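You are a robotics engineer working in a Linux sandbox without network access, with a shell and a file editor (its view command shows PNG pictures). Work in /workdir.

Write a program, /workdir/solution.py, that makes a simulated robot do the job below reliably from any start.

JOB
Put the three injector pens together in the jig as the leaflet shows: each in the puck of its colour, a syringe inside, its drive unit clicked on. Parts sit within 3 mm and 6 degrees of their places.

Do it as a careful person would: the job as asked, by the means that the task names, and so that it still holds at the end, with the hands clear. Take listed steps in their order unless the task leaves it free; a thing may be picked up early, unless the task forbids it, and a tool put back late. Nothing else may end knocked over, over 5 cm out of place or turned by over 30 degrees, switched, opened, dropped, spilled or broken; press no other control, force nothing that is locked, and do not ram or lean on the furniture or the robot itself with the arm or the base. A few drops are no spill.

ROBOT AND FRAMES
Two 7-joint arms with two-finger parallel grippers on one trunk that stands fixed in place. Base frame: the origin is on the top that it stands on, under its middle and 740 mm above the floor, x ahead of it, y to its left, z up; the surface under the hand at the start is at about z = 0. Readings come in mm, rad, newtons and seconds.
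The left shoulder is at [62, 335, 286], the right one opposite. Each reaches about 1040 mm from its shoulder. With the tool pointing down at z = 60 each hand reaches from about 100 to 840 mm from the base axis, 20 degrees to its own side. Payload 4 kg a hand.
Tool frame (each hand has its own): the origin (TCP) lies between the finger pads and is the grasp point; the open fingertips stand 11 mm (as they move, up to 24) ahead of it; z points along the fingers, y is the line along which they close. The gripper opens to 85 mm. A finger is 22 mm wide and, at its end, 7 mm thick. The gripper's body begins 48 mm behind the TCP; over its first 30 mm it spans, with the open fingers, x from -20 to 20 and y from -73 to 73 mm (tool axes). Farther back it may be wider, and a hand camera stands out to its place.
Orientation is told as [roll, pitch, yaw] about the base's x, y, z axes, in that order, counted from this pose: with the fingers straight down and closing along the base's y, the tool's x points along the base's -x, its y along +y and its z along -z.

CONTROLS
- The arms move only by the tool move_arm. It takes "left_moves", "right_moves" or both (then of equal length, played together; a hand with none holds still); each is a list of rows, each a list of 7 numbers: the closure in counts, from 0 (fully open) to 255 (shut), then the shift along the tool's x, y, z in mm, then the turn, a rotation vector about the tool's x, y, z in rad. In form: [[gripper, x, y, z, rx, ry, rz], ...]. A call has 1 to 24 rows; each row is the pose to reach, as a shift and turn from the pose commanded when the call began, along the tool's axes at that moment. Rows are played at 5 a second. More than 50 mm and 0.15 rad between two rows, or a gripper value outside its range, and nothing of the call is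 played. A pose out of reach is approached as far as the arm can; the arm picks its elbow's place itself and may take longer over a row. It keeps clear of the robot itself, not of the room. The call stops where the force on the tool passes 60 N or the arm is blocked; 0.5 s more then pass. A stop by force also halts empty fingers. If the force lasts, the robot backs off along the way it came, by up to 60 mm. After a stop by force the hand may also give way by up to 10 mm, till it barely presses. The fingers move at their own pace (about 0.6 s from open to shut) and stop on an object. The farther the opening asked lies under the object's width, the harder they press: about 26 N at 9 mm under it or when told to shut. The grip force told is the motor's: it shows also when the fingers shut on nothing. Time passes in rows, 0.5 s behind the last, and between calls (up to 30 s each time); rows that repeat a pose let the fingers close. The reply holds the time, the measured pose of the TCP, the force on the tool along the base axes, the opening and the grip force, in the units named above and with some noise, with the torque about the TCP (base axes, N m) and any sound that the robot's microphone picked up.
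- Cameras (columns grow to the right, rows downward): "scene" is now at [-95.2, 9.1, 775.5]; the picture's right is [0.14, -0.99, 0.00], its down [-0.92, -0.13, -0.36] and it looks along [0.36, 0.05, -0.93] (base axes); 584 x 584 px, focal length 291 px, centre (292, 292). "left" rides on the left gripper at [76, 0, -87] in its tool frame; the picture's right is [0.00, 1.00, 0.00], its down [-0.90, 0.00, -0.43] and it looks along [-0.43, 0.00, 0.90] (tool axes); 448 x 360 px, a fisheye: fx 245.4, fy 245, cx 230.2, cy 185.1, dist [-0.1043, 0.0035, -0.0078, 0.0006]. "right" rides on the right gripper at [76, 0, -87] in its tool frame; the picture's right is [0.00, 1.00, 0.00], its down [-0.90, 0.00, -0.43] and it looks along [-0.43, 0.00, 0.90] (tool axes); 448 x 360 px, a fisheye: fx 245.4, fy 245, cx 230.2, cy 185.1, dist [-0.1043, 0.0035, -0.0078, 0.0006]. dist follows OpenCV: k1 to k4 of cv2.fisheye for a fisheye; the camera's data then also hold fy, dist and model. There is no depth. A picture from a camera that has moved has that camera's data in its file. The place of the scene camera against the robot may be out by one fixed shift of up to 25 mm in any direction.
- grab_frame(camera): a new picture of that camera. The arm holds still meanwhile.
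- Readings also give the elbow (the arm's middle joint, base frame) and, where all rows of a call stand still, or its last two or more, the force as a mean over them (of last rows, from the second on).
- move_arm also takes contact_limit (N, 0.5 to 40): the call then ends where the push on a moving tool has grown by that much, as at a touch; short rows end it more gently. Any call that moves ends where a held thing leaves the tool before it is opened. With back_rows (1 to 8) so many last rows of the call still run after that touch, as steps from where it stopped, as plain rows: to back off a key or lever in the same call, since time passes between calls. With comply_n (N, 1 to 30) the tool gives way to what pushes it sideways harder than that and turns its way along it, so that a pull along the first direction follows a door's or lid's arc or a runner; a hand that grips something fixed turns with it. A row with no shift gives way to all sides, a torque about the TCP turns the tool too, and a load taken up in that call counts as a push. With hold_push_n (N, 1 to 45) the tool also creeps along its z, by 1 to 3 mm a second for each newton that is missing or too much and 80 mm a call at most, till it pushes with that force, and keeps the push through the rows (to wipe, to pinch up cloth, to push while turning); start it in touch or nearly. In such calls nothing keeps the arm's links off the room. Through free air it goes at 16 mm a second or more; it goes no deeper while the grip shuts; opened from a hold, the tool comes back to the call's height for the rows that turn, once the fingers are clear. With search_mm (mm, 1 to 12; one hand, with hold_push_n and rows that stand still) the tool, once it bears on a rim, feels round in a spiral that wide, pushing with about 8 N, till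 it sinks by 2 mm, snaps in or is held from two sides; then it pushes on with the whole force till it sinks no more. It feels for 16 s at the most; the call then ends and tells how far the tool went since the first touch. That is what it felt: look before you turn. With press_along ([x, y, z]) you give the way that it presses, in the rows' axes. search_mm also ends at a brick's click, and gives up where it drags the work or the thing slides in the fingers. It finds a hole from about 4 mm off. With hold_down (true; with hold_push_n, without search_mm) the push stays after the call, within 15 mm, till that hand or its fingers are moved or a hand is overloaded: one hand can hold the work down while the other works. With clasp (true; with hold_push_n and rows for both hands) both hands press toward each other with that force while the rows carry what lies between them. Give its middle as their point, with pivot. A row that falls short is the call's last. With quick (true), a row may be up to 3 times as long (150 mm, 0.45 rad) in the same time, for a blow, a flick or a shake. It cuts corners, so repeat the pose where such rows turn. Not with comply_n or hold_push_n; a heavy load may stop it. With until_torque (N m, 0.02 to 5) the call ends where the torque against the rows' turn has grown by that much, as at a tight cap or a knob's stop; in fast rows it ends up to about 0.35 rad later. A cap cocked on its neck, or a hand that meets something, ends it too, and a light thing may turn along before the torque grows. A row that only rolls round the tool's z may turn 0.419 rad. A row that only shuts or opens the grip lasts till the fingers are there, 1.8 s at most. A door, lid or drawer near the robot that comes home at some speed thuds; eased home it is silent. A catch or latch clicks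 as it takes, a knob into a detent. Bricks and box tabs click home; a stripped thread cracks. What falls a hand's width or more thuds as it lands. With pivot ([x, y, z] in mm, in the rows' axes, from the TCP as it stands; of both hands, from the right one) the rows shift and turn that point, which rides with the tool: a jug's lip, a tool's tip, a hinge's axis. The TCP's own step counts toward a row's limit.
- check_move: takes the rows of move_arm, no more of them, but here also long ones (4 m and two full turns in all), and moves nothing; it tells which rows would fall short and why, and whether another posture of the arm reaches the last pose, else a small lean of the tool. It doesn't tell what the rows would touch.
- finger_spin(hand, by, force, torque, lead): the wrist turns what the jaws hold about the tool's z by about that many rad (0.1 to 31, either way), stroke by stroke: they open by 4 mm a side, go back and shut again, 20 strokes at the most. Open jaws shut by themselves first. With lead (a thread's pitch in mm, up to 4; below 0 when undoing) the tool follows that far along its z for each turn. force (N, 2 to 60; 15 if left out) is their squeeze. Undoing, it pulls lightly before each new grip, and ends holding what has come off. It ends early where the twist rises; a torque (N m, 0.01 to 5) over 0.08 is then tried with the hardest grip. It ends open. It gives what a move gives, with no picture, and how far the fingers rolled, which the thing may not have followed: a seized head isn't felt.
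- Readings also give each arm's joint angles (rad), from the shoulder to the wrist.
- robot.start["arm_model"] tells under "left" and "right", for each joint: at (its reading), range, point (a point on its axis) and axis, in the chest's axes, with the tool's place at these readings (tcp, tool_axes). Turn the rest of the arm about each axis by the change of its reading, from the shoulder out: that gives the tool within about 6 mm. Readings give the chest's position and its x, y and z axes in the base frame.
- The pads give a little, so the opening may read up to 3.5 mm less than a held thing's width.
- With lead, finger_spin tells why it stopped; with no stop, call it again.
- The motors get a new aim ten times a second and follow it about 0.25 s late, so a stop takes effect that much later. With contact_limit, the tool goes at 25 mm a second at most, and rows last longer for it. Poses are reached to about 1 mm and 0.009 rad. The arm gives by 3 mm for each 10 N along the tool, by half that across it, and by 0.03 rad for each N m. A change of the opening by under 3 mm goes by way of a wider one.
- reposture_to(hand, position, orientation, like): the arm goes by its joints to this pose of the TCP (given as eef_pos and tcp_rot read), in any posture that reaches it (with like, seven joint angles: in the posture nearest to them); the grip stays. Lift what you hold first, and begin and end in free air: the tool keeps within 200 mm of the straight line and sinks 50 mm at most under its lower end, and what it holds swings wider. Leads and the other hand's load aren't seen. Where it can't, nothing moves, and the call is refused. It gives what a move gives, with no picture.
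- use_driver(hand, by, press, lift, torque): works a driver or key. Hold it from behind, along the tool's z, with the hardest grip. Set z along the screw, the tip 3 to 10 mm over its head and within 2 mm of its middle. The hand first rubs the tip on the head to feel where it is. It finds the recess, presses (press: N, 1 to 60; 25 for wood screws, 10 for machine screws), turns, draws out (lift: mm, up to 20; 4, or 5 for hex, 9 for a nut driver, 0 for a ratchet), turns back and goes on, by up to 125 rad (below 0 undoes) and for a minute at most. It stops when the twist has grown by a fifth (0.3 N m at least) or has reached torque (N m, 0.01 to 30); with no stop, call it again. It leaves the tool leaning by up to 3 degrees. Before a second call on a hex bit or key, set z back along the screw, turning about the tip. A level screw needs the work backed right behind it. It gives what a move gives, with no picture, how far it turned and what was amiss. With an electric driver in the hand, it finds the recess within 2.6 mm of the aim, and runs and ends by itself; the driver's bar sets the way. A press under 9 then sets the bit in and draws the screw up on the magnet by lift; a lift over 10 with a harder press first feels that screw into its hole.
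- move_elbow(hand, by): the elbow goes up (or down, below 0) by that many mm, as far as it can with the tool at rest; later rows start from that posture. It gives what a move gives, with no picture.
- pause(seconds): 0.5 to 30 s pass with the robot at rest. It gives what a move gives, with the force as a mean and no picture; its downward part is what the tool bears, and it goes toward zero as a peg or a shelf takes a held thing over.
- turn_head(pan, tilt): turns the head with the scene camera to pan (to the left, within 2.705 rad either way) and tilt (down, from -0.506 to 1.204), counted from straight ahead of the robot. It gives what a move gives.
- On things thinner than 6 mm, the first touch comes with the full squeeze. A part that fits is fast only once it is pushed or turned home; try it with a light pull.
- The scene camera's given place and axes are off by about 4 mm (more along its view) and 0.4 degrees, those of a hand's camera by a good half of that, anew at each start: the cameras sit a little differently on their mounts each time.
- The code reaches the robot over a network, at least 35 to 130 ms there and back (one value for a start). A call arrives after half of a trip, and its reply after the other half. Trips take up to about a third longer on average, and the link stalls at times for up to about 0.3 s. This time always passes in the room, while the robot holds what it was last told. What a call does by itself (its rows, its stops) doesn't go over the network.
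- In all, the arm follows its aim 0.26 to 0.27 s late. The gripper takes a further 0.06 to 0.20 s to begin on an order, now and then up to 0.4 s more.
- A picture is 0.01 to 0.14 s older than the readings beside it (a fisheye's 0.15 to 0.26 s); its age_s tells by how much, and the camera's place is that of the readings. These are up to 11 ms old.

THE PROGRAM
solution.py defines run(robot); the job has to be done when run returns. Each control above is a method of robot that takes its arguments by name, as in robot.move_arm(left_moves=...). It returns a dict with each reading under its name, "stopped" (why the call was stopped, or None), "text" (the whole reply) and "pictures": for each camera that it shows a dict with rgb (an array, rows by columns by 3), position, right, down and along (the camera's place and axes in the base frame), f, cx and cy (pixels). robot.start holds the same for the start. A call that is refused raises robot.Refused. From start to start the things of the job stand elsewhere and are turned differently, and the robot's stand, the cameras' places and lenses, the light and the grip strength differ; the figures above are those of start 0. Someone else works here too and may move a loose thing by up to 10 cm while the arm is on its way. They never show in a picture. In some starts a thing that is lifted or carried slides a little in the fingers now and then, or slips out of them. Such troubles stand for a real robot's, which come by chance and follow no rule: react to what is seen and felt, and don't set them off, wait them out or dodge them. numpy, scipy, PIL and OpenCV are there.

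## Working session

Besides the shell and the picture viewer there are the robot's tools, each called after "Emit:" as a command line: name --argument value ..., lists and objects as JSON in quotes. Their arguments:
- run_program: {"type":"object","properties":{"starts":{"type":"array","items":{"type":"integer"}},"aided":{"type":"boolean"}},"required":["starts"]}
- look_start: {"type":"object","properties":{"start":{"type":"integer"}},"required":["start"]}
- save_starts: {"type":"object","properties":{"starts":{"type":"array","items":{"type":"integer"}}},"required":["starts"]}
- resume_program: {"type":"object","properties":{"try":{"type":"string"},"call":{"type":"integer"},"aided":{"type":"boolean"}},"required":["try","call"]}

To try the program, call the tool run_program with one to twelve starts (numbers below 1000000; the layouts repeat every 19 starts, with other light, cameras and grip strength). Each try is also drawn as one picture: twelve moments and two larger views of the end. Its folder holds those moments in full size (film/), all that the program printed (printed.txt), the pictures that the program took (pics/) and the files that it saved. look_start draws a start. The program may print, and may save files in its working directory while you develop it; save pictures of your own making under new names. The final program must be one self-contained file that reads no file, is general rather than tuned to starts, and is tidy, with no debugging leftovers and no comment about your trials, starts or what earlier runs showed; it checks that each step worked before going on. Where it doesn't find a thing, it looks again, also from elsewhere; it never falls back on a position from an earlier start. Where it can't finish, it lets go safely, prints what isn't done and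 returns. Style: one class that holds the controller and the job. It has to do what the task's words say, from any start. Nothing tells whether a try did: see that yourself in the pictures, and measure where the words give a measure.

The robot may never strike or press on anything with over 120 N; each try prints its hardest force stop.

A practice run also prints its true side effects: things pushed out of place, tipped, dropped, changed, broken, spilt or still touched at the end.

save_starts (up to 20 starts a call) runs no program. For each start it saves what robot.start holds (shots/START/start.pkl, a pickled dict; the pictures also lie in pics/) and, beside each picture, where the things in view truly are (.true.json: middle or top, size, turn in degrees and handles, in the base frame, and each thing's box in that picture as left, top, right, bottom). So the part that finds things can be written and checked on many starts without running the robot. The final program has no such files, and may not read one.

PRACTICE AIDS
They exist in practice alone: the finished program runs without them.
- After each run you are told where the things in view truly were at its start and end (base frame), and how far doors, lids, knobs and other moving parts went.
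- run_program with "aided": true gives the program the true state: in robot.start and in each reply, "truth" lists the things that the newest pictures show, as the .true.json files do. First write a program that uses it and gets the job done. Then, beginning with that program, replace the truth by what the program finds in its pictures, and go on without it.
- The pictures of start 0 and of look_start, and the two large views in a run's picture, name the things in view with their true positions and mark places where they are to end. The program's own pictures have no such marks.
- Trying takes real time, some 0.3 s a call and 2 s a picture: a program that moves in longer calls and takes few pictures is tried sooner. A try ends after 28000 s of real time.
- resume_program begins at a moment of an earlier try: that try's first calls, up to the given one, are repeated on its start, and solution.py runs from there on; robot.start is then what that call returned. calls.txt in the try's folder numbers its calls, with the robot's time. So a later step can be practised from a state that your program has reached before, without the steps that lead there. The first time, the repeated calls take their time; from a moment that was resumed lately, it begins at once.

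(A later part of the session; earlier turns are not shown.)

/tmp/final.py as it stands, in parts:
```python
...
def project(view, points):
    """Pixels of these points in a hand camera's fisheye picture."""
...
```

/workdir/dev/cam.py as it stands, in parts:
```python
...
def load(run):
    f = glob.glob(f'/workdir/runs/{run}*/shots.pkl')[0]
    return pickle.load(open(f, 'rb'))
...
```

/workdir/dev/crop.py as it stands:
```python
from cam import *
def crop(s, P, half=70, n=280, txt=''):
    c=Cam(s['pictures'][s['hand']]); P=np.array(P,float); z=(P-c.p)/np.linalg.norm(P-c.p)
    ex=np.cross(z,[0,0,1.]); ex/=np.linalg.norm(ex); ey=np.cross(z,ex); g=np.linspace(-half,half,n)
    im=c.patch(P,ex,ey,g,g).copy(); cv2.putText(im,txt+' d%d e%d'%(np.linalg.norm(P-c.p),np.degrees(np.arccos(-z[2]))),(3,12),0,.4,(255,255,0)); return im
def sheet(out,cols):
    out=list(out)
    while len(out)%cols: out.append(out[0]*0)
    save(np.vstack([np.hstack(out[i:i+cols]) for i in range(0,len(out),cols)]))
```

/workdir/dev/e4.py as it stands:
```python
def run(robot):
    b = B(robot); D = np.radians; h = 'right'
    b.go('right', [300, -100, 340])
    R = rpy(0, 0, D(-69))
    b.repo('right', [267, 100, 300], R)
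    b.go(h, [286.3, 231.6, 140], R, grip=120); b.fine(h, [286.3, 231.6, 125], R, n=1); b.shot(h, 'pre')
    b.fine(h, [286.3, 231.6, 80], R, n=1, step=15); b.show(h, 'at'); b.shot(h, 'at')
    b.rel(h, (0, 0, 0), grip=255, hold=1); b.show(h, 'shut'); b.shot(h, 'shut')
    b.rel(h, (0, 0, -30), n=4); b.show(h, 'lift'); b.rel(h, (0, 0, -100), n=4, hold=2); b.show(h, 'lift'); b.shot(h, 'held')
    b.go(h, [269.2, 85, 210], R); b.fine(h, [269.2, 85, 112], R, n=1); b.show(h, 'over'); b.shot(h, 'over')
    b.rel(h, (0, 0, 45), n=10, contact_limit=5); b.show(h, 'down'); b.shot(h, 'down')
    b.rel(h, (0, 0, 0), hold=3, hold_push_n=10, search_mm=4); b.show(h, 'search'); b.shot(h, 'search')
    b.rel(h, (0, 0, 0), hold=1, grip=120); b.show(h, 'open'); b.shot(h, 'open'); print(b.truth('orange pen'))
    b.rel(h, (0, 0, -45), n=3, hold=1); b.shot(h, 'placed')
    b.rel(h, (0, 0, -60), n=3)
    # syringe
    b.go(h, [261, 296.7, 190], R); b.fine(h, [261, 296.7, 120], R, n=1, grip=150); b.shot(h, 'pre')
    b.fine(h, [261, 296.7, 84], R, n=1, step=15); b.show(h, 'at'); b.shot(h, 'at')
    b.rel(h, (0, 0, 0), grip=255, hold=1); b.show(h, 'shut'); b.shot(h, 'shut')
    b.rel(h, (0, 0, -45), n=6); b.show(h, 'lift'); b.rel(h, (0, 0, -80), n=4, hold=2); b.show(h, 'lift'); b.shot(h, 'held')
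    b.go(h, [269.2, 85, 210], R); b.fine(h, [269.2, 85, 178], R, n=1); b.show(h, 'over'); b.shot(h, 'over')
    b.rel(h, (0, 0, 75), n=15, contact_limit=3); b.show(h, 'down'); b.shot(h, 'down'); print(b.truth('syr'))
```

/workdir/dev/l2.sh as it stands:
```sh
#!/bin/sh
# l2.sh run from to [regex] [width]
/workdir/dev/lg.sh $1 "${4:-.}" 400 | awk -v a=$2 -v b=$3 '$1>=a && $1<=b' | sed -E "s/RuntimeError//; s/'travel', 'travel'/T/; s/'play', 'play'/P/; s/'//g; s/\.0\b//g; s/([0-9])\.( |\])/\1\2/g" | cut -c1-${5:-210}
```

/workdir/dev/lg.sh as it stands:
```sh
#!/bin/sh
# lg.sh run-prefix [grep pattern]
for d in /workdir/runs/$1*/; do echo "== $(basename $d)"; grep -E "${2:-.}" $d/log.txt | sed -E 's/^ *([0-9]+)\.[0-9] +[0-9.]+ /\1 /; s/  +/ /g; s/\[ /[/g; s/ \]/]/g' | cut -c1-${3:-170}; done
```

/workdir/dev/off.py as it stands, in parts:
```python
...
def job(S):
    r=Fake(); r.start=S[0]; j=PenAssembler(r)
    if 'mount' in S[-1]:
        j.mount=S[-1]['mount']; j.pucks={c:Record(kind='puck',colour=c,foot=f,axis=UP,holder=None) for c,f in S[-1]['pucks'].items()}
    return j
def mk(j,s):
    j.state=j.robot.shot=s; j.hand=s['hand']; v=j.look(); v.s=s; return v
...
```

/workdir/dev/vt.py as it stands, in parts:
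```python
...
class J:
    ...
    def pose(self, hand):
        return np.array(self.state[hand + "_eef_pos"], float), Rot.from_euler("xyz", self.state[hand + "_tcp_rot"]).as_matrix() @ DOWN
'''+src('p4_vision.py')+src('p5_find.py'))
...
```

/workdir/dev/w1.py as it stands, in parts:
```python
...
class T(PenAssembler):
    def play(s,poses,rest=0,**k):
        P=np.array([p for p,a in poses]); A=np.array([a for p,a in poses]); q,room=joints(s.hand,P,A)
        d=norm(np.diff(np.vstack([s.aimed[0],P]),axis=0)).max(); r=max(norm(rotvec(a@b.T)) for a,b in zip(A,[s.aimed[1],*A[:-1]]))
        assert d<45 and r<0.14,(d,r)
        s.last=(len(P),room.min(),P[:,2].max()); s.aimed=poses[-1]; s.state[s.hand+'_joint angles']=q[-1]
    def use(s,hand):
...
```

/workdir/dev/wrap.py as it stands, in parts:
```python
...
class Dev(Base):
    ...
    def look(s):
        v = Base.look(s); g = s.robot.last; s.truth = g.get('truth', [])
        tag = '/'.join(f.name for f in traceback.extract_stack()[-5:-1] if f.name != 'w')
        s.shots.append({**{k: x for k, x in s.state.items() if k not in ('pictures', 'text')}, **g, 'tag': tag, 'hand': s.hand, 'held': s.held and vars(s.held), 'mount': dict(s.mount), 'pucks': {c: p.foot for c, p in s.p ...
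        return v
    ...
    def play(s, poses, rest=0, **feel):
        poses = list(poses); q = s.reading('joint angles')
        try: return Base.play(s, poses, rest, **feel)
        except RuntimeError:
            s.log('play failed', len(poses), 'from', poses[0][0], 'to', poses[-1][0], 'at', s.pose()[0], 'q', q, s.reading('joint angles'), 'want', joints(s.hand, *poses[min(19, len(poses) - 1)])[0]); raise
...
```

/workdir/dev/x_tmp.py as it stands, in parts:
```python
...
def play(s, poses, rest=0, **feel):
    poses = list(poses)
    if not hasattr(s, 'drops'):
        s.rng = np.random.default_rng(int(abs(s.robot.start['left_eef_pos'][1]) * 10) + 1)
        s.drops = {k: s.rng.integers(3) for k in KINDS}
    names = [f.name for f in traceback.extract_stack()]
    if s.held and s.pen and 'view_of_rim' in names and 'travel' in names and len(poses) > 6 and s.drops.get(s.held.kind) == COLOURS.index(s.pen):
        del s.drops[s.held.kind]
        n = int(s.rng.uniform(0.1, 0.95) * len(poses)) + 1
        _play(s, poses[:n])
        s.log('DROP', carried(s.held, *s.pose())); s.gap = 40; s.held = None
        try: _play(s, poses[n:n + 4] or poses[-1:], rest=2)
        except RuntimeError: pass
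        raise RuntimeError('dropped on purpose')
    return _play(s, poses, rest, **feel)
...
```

```bash
cd /workdir; dev/l2.sh 024_start13 450 2700 'MISHAP|DROP|PICK|RAKE|inspect|held|feed|put_|>>|failed|set_down|confirm' 200 | head -90
```

```text
462 r inspect #69 <psh [339.3 244.9 12] ax(0.64 0.77 -0.00)> <psh [339.5 244.7 10.5] ax(0.65 0.76 -0.04) s0.40> err[0.5 0.7 0.5] tilt 92/91
462 r PICK <psh [339.5 244.7 10.5] ax(0.65 0.76 -0.04) s0.40> left gap 35 cost 10.2 pitch 52 contact [5.1 0 16.8] s 50 lean 40
505 l held #73 <psh [323.7 -235.4 93] ax(-0.00 0.00 1.00) s0.38> dfoot [2.8 -0.6 -1.2] daxis [-0.1 -0.1 -0.1] err[0.7 0.6 4] tilt 0/1 gap 19.2 
512 l set_down purple -> <psh [325.9 -234.1 45] s0.35>
512 l PICK <psh [325.9 -234.1 45] s0.35> left gap 41 cost 1.1 pitch 0 contact [0 0 5] s 60 lean 0
534 l held #78 <psh [223 -182.7 124.6] ax(-0.00 -0.00 1.00) s0.40> dfoot [-0.4 -1 -0.7] daxis [0.1 0.4 0] err[1 0.3 0.6] tilt 0/1 gap 20.9 
542 l put_shell_in purple -> True foot [221.3 -184.3 10.6]
545 l confirm purple -> <psh [221.5 -184.5 55] s0.46>
545 l PICK <sy [120.5 202.2 52] s0.41> left gap 35 cost 1.9 pitch -30 contact [0 0 7] s 79 lean 30
561 l held #83 <sy [222.1 -15 184.1] ax(-0.01 -0.00 1.00) s0.33> dfoot [0.1 -0.7 -0.2] daxis [-0.1 0.3 0] err[1.1 0 0.1] tilt 0/1 gap 14.2 
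567 l feed orange -> True foot [223 -14.5 84.9]
567 l held #84 <sy [223.4 -14.4 125.4] ax(0.00 0.01 1.00) s0.32> dfoot [0 -0.2 -0.6] daxis [-0 -0.1 0] err[1.4 0.6 0.4] tilt 0/2 gap 14.2 
570 l feed orange -> True foot [221.3 -13.4 43]
570 l put_syringe_in orange -> True foot [221.3 -13.4 43]
576 l confirm orange -> <sy [221.2 -14.2 62]>
576 l PICK <sy [190.2 192.4 52] s0.43> left gap 35 cost 1.6 pitch -30 contact [0 0 7] s 79 lean 30
590 l DROP <sy [215.4 11.2 189.5] ax(-0.01 0.01 1.00) s0.43>
591 l >> heard: thud
591 l MISHAP fit (syringe,) teal (dropped on purpose) [fit, line_up, view_of_rim, T, play]
724 r inspect #103 <sy [152.2 82.5 5.8] ax(-1.00 0.06 0.05) s0.36> <sy [152.4 82.6 5.6] ax(-0.99 0.06 0.08) s0.35> err[1.4 0.6 -0.4] tilt 85/88
724 r MISHAP fit (syringe,) teal (no way to grip the syringe) [fit, fetch, advance]
924 r inspect #129 <sy [152.2 82.6 6.1] ax(-1.00 0.05 0.04) s0.35> <sy [152.6 82.2 5.3] ax(-0.99 0.07 0.08) s0.37> err[1.6 0.2 -0.7] tilt 85/88
924 r MISHAP fit (syringe,) teal (no way to grip the syringe) [fit, fetch, advance]
1114 r inspect #155 <sy [153.3 83.1 6.1] ax(-1.00 0.05 0.05) s0.33> <sy [152.5 82.4 5] ax(-0.99 0.08 0.10) s0.36> err[1.5 0.4 -1] tilt 84/88
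1114 r MISHAP fit (syringe,) teal (no way to grip the syringe) [fit, fetch, advance]
1310 r inspect #181 <sy [152.2 82.3 5.4] ax(-1.00 0.06 0.07) s0.36> <sy [152.1 82.4 5.6] ax(-0.99 0.06 0.09) s0.37> err[1.1 0.4 -0.4] tilt 85/88
1310 r MISHAP fit (syringe,) teal (no way to grip the syringe) [fit, fetch, advance]
1442 r inspect #199 <sy [152.8 82.3 6.1] ax(-1.00 0.07 0.05) s0.36> <sy [152.9 82.2 5.6] ax(-1.00 0.07 0.06) s0.35> err[1.9 0.2 -0.4] tilt 87/88
1442 r RAKE <sy [152.9 82.2 5.6] ax(-1.00 0.07 0.06) s0.35> left [-15 -26 0] gap 7 cost 6.7 pitch -115 contact [10.7 0 29.2] s 52 lean 34
1508 l inspect #204 <sy [138 56.1 7.2] ax(-1.00 0.07 0.00) s0.35> <sy [146.9 75.5 6.4] ax(-0.99 0.03 0.11) s0.35> err[1.9 1.5 0.4] tilt 84/88
1508 l PICK <sy [146.9 75.5 6.4] ax(-0.99 0.03 0.11) s0.35> left gap 18 cost 12.9 pitch -130 contact [7.8 0 20.6] s 62 lean 46
1533 l MISHAP fit (syringe,) purple (the fingers met something on the way to the syringe) [fit, fetch, advance, pick, reach_for, reach_for]
1646 l inspect #221 <sy [147.1 75.5 5.4] ax(-1.00 0.04 0.04) s0.34> <sy [146.9 75.5 5.9] ax(-1.00 0.04 0.06) s0.33> err[1.9 1.5 -0.1] tilt 87/88
1646 l RAKE <sy [146.9 75.5 5.9] ax(-1.00 0.04 0.06) s0.33> left [15 -26 0] gap 7 cost 4.8 pitch -115 contact [10.7 0 29.2] s 52 lean 30
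1698 l inspect #226 <sy [161.7 49.2 7] ax(-1.00 0.04 0.02) s0.36> <sy [158.9 60.7 5] ax(-1.00 -0.01 0.08) s0.32> err[2.9 0.7 -1] tilt 85/88
1698 l PICK <sy [158.9 60.7 5] ax(-1.00 -0.01 0.08) s0.32> left gap 25 cost 8 pitch -110 contact [5.9 0 20.9] s 50 lean 25
1731 l held #230 <sy [384.8 331.3 54.5] ax(-0.01 0.98 -0.21) s0.35> dfoot [-1.1 -0.7 -11.7] daxis [5.3 0.4 10.9] err[0.8 -6.7 2.5] tilt 102/92 gap 10.4 
1738 l set_down purple -> <sy [385.2 331.8 10.4] ax(-0.01 0.98 -0.21)>
1761 l inspect #233 <sy [385.2 331.8 10.4] ax(-0.01 0.98 -0.21)> <sy [386 338.2 4.1] ax(-0.00 0.99 0.11) s0.31> err[1 0.2 -1.9] tilt 84/88
1761 l PICK <sy [386 338.2 4.1] ax(-0.00 0.99 0.11) s0.31> left gap 25 cost 5.3 pitch 42 contact [7.4 0 21] s 62 lean 42
1797 l held #237 <sy [262.7 -160.8 179.2] ax(0.04 0.03 1.00) s0.33> dfoot [-1.8 0 6.2] daxis [-2.2 -0.4 -1.8] err[-1.3 -2.8 -5.8] tilt 3/2 gap 10.5 
1820 l feed purple -> False foot [223.6 -182.7 99]
1820 l put_syringe_in purple -> False foot [223.6 -182.7 99]
1825 l held #239 <sy [249.7 -134.7 187.4] ax(-0.00 0.00 1.00) s0.38> dfoot [1.2 -0.7 -1.7] daxis [-0.1 0.3 -0.1] err[-0.3 -2.7 -4.6] tilt 0/5 gap 10.5 
1849 l feed purple -> False foot [221.8 -183 101.2]
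1849 l put_syringe_in purple -> False foot [221.8 -183 101.2]
1855 l held #241 <sy [269.6 -154 185.9] ax(0.00 0.00 1.00) s0.37> dfoot [0.6 0.9 -0.6] daxis [-0.1 0.1 -0] err[-2.4 0 -3.1] tilt 0/5 gap 10.5 
1872 l feed purple -> False foot [223.7 -184.3 101.5]
1872 l put_syringe_in purple -> False foot [223.7 -184.3 101.5]
1878 l held #243 <sy [255.9 -162.9 184.3] ax(0.00 -0.01 1.00) s0.38> dfoot [0.2 0.7 0.1] daxis [-0.1 -0.3 -0.1] err[-2.1 0.1 -2.7] tilt 0/5 gap 10.5 
1898 l feed purple -> False foot [220.2 -183.6 102.1]
1898 l put_syringe_in purple -> False foot [220.2 -183.6 102.1]
1904 l held #245 <sy [255.6 -163.7 185.2] ax(0.01 -0.00 1.00) s0.37> dfoot [-0.2 0.3 0.5] daxis [-0.1 -0.5 -0.1] err[-2.4 0.3 -3.8] tilt 1/5 gap 10.5 
1925 l feed purple -> False foot [222.1 -182.9 101.7]
1925 l put_syringe_in purple -> False foot [222.1 -182.9 101.7]
1926 l MISHAP fit (syringe,) purple (the syringe does not go in) [fit]
1939 l held #247 <sy [255 297.6 54.5] ax(0.49 0.87 0.05) s0.33> dfoot [4.8 -0.6 -6.8] daxis [0.4 0.6 0.3] err[3 3.6 -2.5] tilt 87/92 gap 10.5 
1946 l set_down purple -> <sy [254.2 297 6.4] ax(0.49 0.87 0.05)>
2074 r >> right hand out of reach, approached as far as the arm can: row 9 (row 9: the arm would meet the other arm; short by 15 mm and 0.122 rad)
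2074 r play failed 36 from [237.7 -111 158.4] to [237.9 304.8 133.2] at [231.5 243.4 167.1] q [0.7 0.2 -0.2 2.2 0.1 0.7 1.6] [0.8 1.2 -1.4 1.1 1.1 1.6 -2.1] want [1.2 0.5 0 1.6 -0 1 -0.6]
2268 r inspect #293 <sy [252.9 293.4 3.7] ax(0.50 0.86 -0.08) s0.29> <sy [251.6 293.3 2.8] ax(0.50 0.86 0.09) s0.31> err[-0.4 -0.7 -3.2] tilt 85/88
2268 r PICK <sy [251.6 293.3 2.8] ax(0.50 0.86 0.09) s0.31> left gap 25 cost 15 pitch 42 contact [8.5 0 22] s 50 lean 43
2317 l held #297 <sy [268.5 -156.3 186.6] ax(0.07 0.06 1.00) s0.36> dfoot [4.3 1.8 2.2] daxis [-4 -1.7 -3.2] err[-2.5 -3.3 0.6] tilt 5/4 gap 10.5 
2320 l held #299 <sy [263 -159 184.8] ax(0.00 -0.01 1.00) s0.35> dfoot [-0.2 0.3 0.1] daxis [0 -0.4 0] err[-3 -3 -0.2] tilt 0/9 gap 10.5 
2325 l feed purple -> True foot [220.5 -185.2 85.3]
2325 l held #300 <sy [220.3 -185 124.9] ax(0.01 -0.01 1.00) s0.30> dfoot [-0.4 1 0.2] daxis [0.2 -0.8 0.2] err[-3.7 -3 -0.1] tilt 1/9 gap 10.5 
2345 l feed purple -> True foot [222.2 -183.9 66.8]
2345 l put_syringe_in purple -> True foot [222.2 -183.9 66.8]
2351 l confirm purple -> None
2351 l MISHAP fit (syringe,) purple (the syringe is not seen in its place) [fit]
2544 l inspect #327 <sy [282 -137.9 10.6] ax(-0.65 -0.72 0.26) s0.33> <sy [282 -137.8 10.6] ax(-0.65 -0.72 0.24) s0.33> err[1 2.2 -0.4] tilt 76/80
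2544 l PICK <sy [282 -137.8 10.6] ax(-0.65 -0.72 0.24) s0.33> left gap 25 cost 22.1 pitch 52 contact [8.8 0 21.8] s 50 lean 26
2568 l held #331 <sy [221.6 -183.1 183.7] ax(-0.04 -0.02 1.00) s0.40> dfoot [-2.6 0.1 -0.4] daxis [1.4 -0.2 1.9] err[0.6 -0.1 -4.3] tilt 2/1 gap 10.6 
2574 l feed purple -> True foot [219.2 -186.4 85.6]
2574 l held #332 <sy [219.5 -185.9 124.9] ax(-0.03 -0.00 1.00) s0.40> dfoot [-1.7 -0 -1] daxis [1.2 0.2 1.7] err[0.5 0.1 -5.1] tilt 2/1 gap 10.6 
2579 l feed purple -> True foot [220.1 -186.5 67.7]
2579 l put_syringe_in purple -> True foot [220.1 -186.5 67.7]
2586 l confirm purple -> <sy [221.3 -183.7 62]>
2586 l PICK <odr [373.2 -390.7 37] s0.42> right gap 41 cost 1.8 pitch -15 contact [0 0 5] s 60 lean 15
2617 r held #337 <odr [221 -13.6 181.7] ax(0.00 0.01 1.00) s0.26> dfoot [0.2 0.2 0.3] daxis [0 -0.1 -0] err[1 1.4 -0.3] tilt 0/0 gap 20.9 
2632 r >> heard: snap
2633 r put_drive_on orange -> True foot [220.5 -13.3 87.8]
2636 r confirm orange -> <odr [220.3 -13.3 125] s0.39>
2636 r PICK <pdr [447.1 231 37] s0.44> left gap 41 cost 1 pitch 0 contact [0 0 5] s 60 lean 0
2656 l DROP <pdr [447.9 231.7 177.6] ax(-0.00 -0.00 1.00) s0.44>
2658 l >> heard: thud
2658 l MISHAP fit (drive,) purple (dropped on purpose) [fit, line_up, view_of_rim, T, play]
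```

```bash
cd /workdir; dev/l2.sh 024_start4 0 1000 'MISHAP|DROP|PICK <sy|measure.*<sy|SURVEY| sy |>>|failed' 230 | head -50
```

```text
126 l SURVEY #0-20 leaflet [387.5 142.5] 0 wall 672.5 slabs [318.8 0.7]-90 [245 212.5]27 [237.5 -252.5]151 fitted 0
126 l sy 0.41 ok | osh 0.41 ok | sy 0.40 ok | tsh 0.40 ok | sy 0.39 ok | psh 0.36 ok | pdr 0.38 ok | tdr 0.38 ok | odr 0.37 ok |
220 r DROP <tsh [198.5 148.3 164.7] ax(0.00 -0.00 1.00) s0.40>
222 r MISHAP fit (shell,) teal (dropped on purpose) [fit, line_up, view_of_rim, T, play]
304 r SURVEY #32-45 leaflet [387.5 150] -1 wall 672.5 slabs [318.8 0.7]-90 [245 215]27 [237.5 -252.5]151 fitted 1
304 r sy 0.46 ok | pdr 0.44 ok | sy 0.43 ok | tsh 0.42 [169 180 32] err[-0.4 0.3 0.4] tilt 108/106 | sy 0.41 [164 217 52] err[-1.4 3.2 0] tilt 0/5 | psh 0.40 ok | odr 0.40 ok | tdr 0.40 ok |
510 l >> the left tool went since the first touch: [0.5, 2.5, -0.2]
541 l PICK <sy [163.6 217.2 52] s0.41> left gap 35 cost 1.7 pitch -30 contact [0 0 7] s 79 lean 30
545 l measure #70 <sy [162.5 216 52] s0.27> d [-1.1 -1.2 0] err[-2.5 2 0] tilt 0/5
548 l measure #71 <sy [163.8 214.5 52] s0.13> d [1.3 -1.5 0] err[-1.2 0.5 0] tilt 0/5
548 l MISHAP fit (syringe,) orange (the syringe is no longer where it was seen) [fit, fetch, advance, pick, reach_for, reach_for]
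596 l SURVEY #72-82 leaflet [385 140] 0 wall 670 slabs [318.8 0.7]-90 [245 212.5]27 [237.5 -252.5]151 fitted 3
596 l sy 0.41 ok | sy 0.36 ok | tdr 0.36 ok | pdr 0.35 ok | sy 0.35 ok | odr 0.33 ok |
596 l PICK <sy [163.5 215.1 52] s0.36> right gap 35 cost 1.9 pitch -15 contact [0 0 7] s 79 lean 15
625 r measure #82 <sy [163.1 216.4 52] s0.31> d [-0.4 1.4 0] err[-1.9 2.4 0] tilt 0/5
628 r measure #83 <sy [164.2 214.2 52] s0.18> d [1 -2.3 0] err[-0.8 0.2 0] tilt 0/5
628 r MISHAP fit (syringe,) orange (the syringe is no longer where it was seen) [fit, fetch, advance, pick, reach_for, reach_for]
734 l SURVEY #84-104 leaflet [387.5 140] 0 wall 672.5 slabs [318.8 0.7]-90 [245 215]27 [237.5 -252.5]151 fitted 3
734 l sy 0.42 ok | pdr 0.41 ok | sy 0.39 ok | tdr 0.37 ok | odr 0.35 ok | sy 0.34 ok |
734 l PICK <sy [163.4 215.6 52] s0.34> left gap 35 cost 2.8 pitch -30 contact [0 0 7] s 79 lean 30
748 l measure #104 <sy [162.3 217.1 52] s0.29> d [-1.1 1.6 0] err[-2.7 3.1 0] tilt 0/5
752 l measure #105 <sy [164.1 214.6 52] s0.12> d [1.8 -2.5 0] err[-0.9 0.6 0] tilt 0/5
752 l MISHAP fit (syringe,) orange (the syringe is no longer where it was seen) [fit, fetch, advance, pick, reach_for, reach_for]
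861 r SURVEY #106-126 leaflet [387.5 140] 0 wall 672.5 slabs [318.8 0.7]-90 [245 215]28 [237.5 -252.5]151 fitted 3
861 r sy 0.44 ok | pdr 0.42 ok | sy 0.40 ok | sy 0.38 ok | tdr 0.38 ok | odr 0.35 ok |
861 r PICK <sy [163.8 215.2 52] s0.38> right gap 35 cost 2 pitch -15 contact [0 0 7] s 79 lean 15
875 r measure #126 <sy [164.6 216.3 52] s0.29> d [0.8 1.1 0] err[-0.4 2.3 0] tilt 0/5
878 r measure #127 <sy [164.5 216.2 52] s0.31> d [-0.1 -0.2 0] err[-0.5 2.2 0] tilt 0/5
901 r PICK <sy [226.8 246.2 52] s0.44> right gap 35 cost 0.1 pitch 0 contact [0 0 7] s 79 lean 0
904 r measure #132 <sy [227.2 245.8 52] s0.50> d [0.4 -0.4 0] err[-0.8 0.8 0] tilt 0/0
908 r measure #133 <sy [227.5 245.5 52] s0.49> d [0.3 -0.3 0] err[-0.5 0.5 0] tilt 0/0
934 r PICK <sy [288.9 278.4 52] s0.40> right gap 35 cost 0.8 pitch 0 contact [0 0 7] s 79 lean 0
937 r measure #138 <sy [289.4 278.2 52] s0.51> d [0.5 -0.3 0] err[-0.6 0.2 0] tilt 0/0
941 r measure #139 <sy [289.3 278.1 52] s0.49> d [-0.1 -0.1 0] err[-0.7 0.1 0] tilt 0/0
948 r DROP <sy [293.9 266.3 159.4] ax(0.00 -0.00 1.00) s0.40>
949 r >> heard: thud, thud
949 r MISHAP fit (syringe,) purple (dropped on purpose) [fit, line_up, view_of_rim, T, play]
```

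```bash
cd /workdir; for r in 14 1 6; do dev/lg.sh 024_start$r/ '.' 400 >/dev/null 2>&1; grep -B7 -E "MISHAP.*(did not stay|no way|met some)" runs/024_start$r/log.txt | sed -E "s/^ *([0-9]+)\.[0-9] +[0-9.]+ /\1 /; s/  +/ /g; s/\[ /[/g; s/ \]/]/g; s/RuntimeError//; s/'//g" | cut -c1-190; echo; done
```

```text
373 r held #51 <osh [251.1 65.4 55.8] ax(0.98 0.18 -0.04) s0.41> dfoot [-0.2 0.4 -1.3] daxis [-0. -0.3 2.1] err[-0.9 -0.6 0.8] tilt 92/91 gap 20.0 
380 r set_down orange -> <osh [249.8 64.8 9.4] ax(0.98 0.18 -0.04)>
395 r inspect #54 <osh [249.8 64.8 9.4] ax(0.98 0.18 -0.04)> <osh [250.5 64.5 10.3] ax(0.98 0.18 -0.02) s0.42> err[-0.5 -0.5 0.3] tilt 91/91
395 r PICK <osh [250.5 64.5 10.3] ax(0.98 0.18 -0.02) s0.42> right gap 35 cost 6.7 pitch 52 contact [5.1 0. 16.8] s 62 lean 39
411 r measure #55 <osh [250.3 64.6 11.3] ax(0.98 0.18 0.01) s0.38> d [-0.2 -0. -0.5] err[-0.7 -0.4 1.3] tilt 89/91
414 r measure #56 <osh [250.4 64.6 11.7] ax(0.98 0.18 0.01) s0.36> d [0.1 -0.2 0.4] err[-0.6 -0.4 1.7] tilt 89/91
428 r held #58 <osh [338.5 365.9 95.2] ax(0.01 0.00 1.00) s0.42> dfoot [4.6 -0.8 -2.5] daxis [-0.1 0.5 -0.1] err[0.5 -1.1 4.2] tilt 0/1 gap 19.1 
434 r MISHAP fit (shell,) orange (the shell did not stay standing) [fit, fetch, advance, w, set_down]

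765 r inspect #109 <sy [493.7 -354.1 5.2] ax(0.58 -0.81 0.02) s0.29> <sy [493.5 -354.8 2.2] ax(0.58 -0.80 0.13) s0.31> err[0.5 0.2 -3.8] tilt 83/88
765 r PICK <sy [493.5 -354.8 2.2] ax(0.58 -0.80 0.13) s0.31> right gap 25 cost 9.4 pitch 42 contact [8.5 0. 22.] s 62 lean 41
781 r measure #110 <sy [493.4 -354.9 2.4] ax(0.58 -0.80 0.15) s0.27> d [-0. -0.1 -0.6] err[0.4 0.1 -3.6] tilt 82/88
784 r measure #111 <sy [493.5 -354.9 2.6] ax(0.58 -0.80 0.15) s0.26> d [0.1 -0.1 0.] err[0.5 0.1 -3.4] tilt 81/88
795 r held #113 <sy [341.9 -85. 183.3] ax(0.05 -0.09 0.99) s0.42> dfoot [-5.3 0.2 -4.1] daxis [4.2 0.1 4.2] err[-0.1 -1. -1.7] tilt 6/6 gap 10.4 
800 r held #115 <sy [403.1 -190.6 184.6] ax(0.01 0.00 1.00) s0.42> dfoot [-0.2 0.1 -0.3] daxis [0.2 -0.2 0.2] err[0.1 -0.6 -1.4] tilt 0/0 gap 10.4 
800 r measure #115 <psh [378.6 -137.2 55.] s0.00> d [7.6 -1.9 0.] err[8.6 -2.2 0.] tilt 0/0
801 r MISHAP fit (syringe,) purple (no way to put the syringe down) [fit, line_up, plan_put]
--
1171 r RAKE <odr [390.3 161.2 10.9] ax(0.96 0.30 -0.00) s0.52> right [15. -26. 0.] gap 13 cost 1.2 pitch 90 contact [0. 0. 32.6] s 49 lean 0
1183 r measure #168 <odr [390.3 161.1 10.9] ax(0.96 0.29 -0.00) s0.51> d [-0.1 -0. -0.1] err[-0.7 -0.9 0.9] tilt 90/90
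1186 r measure #169 <odr [390.3 161. 11.] ax(0.96 0.29 -0.00) s0.49> d [-0. 0. 0.] err[-0.7 -1. 1.] tilt 90/90
1195 r rake orange -> <odr [405.3 135. 11.] ax(0.96 0.29 -0.00) s0.49>
1215 r inspect #172 <odr [405.3 135. 11.] ax(0.96 0.29 -0.00) s0.49> <odr [405.9 134. 10.2] ax(0.95 0.30 0.05) s0.49> err[-1.1 -0. 0.2] tilt 87/90
1215 r PICK <odr [405.9 134. 10.2] ax(0.95 0.30 0.05) s0.49> left gap 35 cost 10.5 pitch 42 contact [6.3 0. 19.7] s 50 lean 46
1239 l measure #173 <odr [406.1 133.5 10.5] ax(0.96 0.29 0.01) s0.47> d [0. -0.2 1.9] err[-0.9 -0.5 0.5] tilt 89/90
1242 l MISHAP fit (drive,) orange (the fingers met something on the way to the drive) [fit, fetch, advance, pick, reach_for, reach_for]

551 r neck open True
551 r find_parts 3 6 <sy [272.3 310.1 17.3] ax(0.98 -0.16 0.09) s0.42>
581 r neck open True
581 r find_parts 3 6 <sy [272. 308.2 17.7] ax(0.99 -0.13 0.08) s0.35>
581 r SURVEY #67-80 leaflet [422.5 102.5] 4 wall 625.0 slabs [270.9 50.5]-90 [282.5 287.5]176 [210. -217.5]167 fitted 3
581 r sy 0.49 ok | sy 0.48 ok | pdr 0.44 ok | odr 0.41 ok | tdr 0.39 ok | sy 0.35 [272. 308. 18.] err[-1. 0.2 -0.3] tilt 86/88 |
602 r inspect #82 <sy [272. 308.2 17.7] ax(0.99 -0.13 0.08) s0.35> <sy [272.6 307.8 15.4] ax(0.98 -0.10 0.15) s0.35> err[-0.4 -0.2 -2.6] tilt 81/88
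602 r MISHAP fit (syringe,) orange (no way to grip the syringe) [fit, fetch, advance]
```

```bash
cd /workdir; python - <<'P'
import sys; sys.path.insert(0,'dev')
from off import *
out=[]
for run,I in (('024_start14',(58,59)),('024_start1',(113,115,173)),('024_start13',(103,))):
    S=load(run)
    for i in I:
        s=S[i]; im=s['pictures'][s['hand']]['rgb'].copy(); cv2.putText(im,run[4:]+' '+str(i),(3,14),0,.5,(255,255,0)); out.append(im)
        if i==59: print([t for t in s['truth'] if 'orange pen' in t['name']])
sheet(out,3)
P
grep -A12 "measure #173" runs/024_start1/log.txt | head -3 | cut -c1-200; grep -n -E "^ *[0-9]+.* (123[5-9]|124[0-3])\." runs/024_start1/calls.txt | head -5 | cut -c1-200; head -3 runs/024_start1/calls.txt | cut -c1-200
```

```text
[{'name': 'orange pen shell', 'centre': [394.0, 341.0, 10.0], 'size': [21.0, 21.0, 90.0], 'yaw': -139.0, 'tilt': 91, 'foot_top_z': [-4.0, 24.0]}]
1239.1 192.7 l   measure #173 <odr [406.1 133.5  10.5] ax(0.96 0.29 0.01) s0.47> d [ 0.  -0.2  1.9] err[-0.9 -0.5  0.5] tilt 89/90
1242.0 192.7 l MISHAP fit ('drive',) orange RuntimeError('the fingers met something on the way to the drive') ['fit', 'fetch', 'advance', 'pick', 'reach_for', 'reach_for']
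1251.3 192.8 l posture [-0.2  0.2  0.6  1.7 -0.1  1.3 -1. ] [342.1 577.8 295. ]
594:594 1238.3 s move_arm
595:595 1239.1 s move_arm
596:596 1239.2 s grab_frame
597:597 1240.3 s move_arm
598:598 1242.0 s move_arm
1 1.4 s move_arm
2 2.2 s move_arm
3 6.3 s reposture_to
```

View /tmp/a.png

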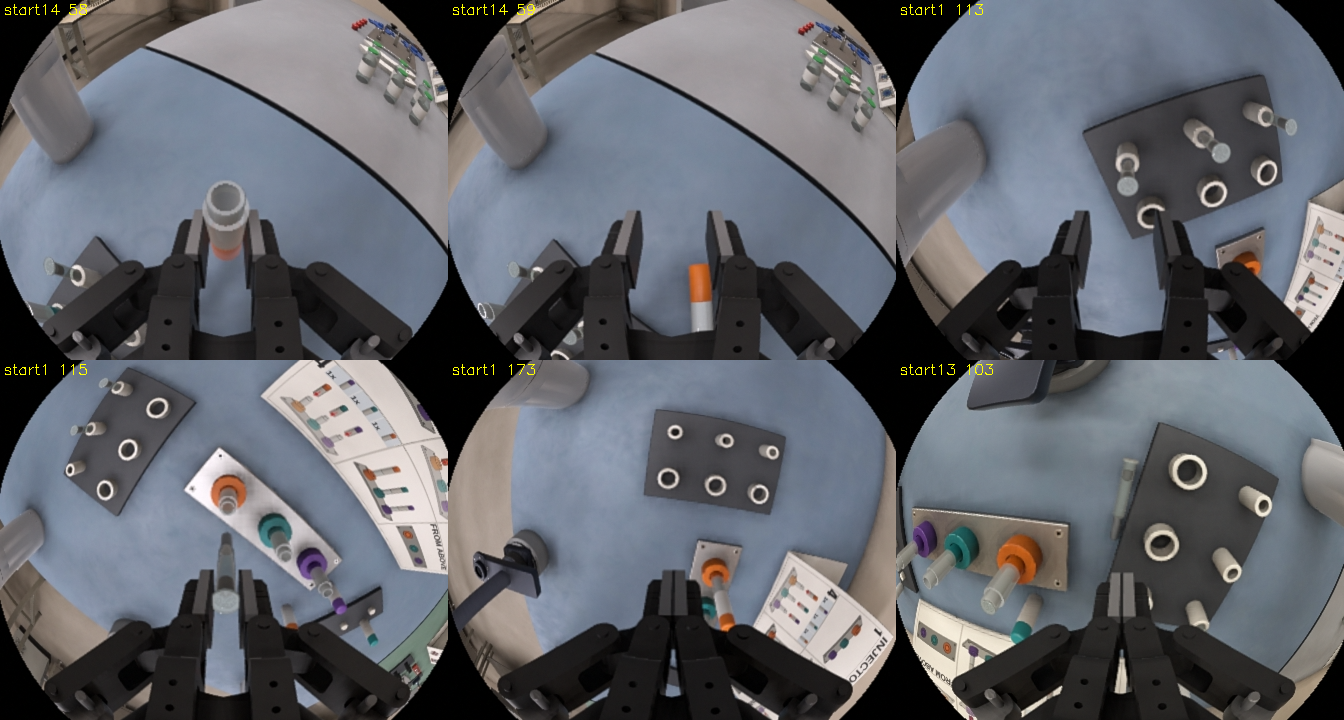

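```bash
cd /workdir; grep -n "def load" -A4 dev/cam.py; sed -i "s#runs/{run}\*#runs/{run}#; s#runs/%s\*#runs/%s#" dev/cam.py; grep -n "def load" -A2 dev/cam.py
```

```text
34:def load(run):
35-    f = glob.glob(f'/workdir/runs/{run}*/shots.pkl')[0]
36-    return pickle.load(open(f, 'rb'))
37-def grid(im, xs, ys, step=10):
38-    im = im.copy()
34:def load(run):
35-    f = glob.glob(f'/workdir/runs/{run}/shots.pkl')[0]
36-    return pickle.load(open(f, 'rb'))
```

```bash
cd /workdir; python - <<'P'
import sys; sys.path.insert(0,'dev')
from off import *
out=[]
S=load('024_start1'); j=job(S)
for i in (113,115,173):
    s=S[i]; v=mk(j,s); im=np.uint8(s['pictures'][s['hand']]['rgb']*(0.5+0.5*v.image[...,3:])).copy(); cv2.putText(im,str(i),(3,14),0,.5,(255,255,0)); out.append(im)
    if i<120: p=project(v,np.array([371,-135.3,100])); cv2.circle(im,(int(p[0]),int(p[1])),3,(255,0,0),1)
    print(s[s['hand']+'_eef_pos'],s[s['hand']+'_tcp_rot'],s[s['hand']+'_joint angles'])
sheet(out,3)
P
```

```text
[332.4, -68.4, 217.4] [-0.007, 0.732, 2.086] [1.485, 0.583, 0.433, 1.684, 0.386, 1.347, -2.292]
[392.1, -171.1, 216.5] [0.007, 0.838, 2.101] [1.377, 0.539, 0.504, 1.895, 0.564, 1.176, -2.265]
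[427.5, 144.6, 90.1] [0.243, -0.768, -3.017] [0.15, 0.967, 0.0, 1.375, -0.426, 1.504, -0.183]
```

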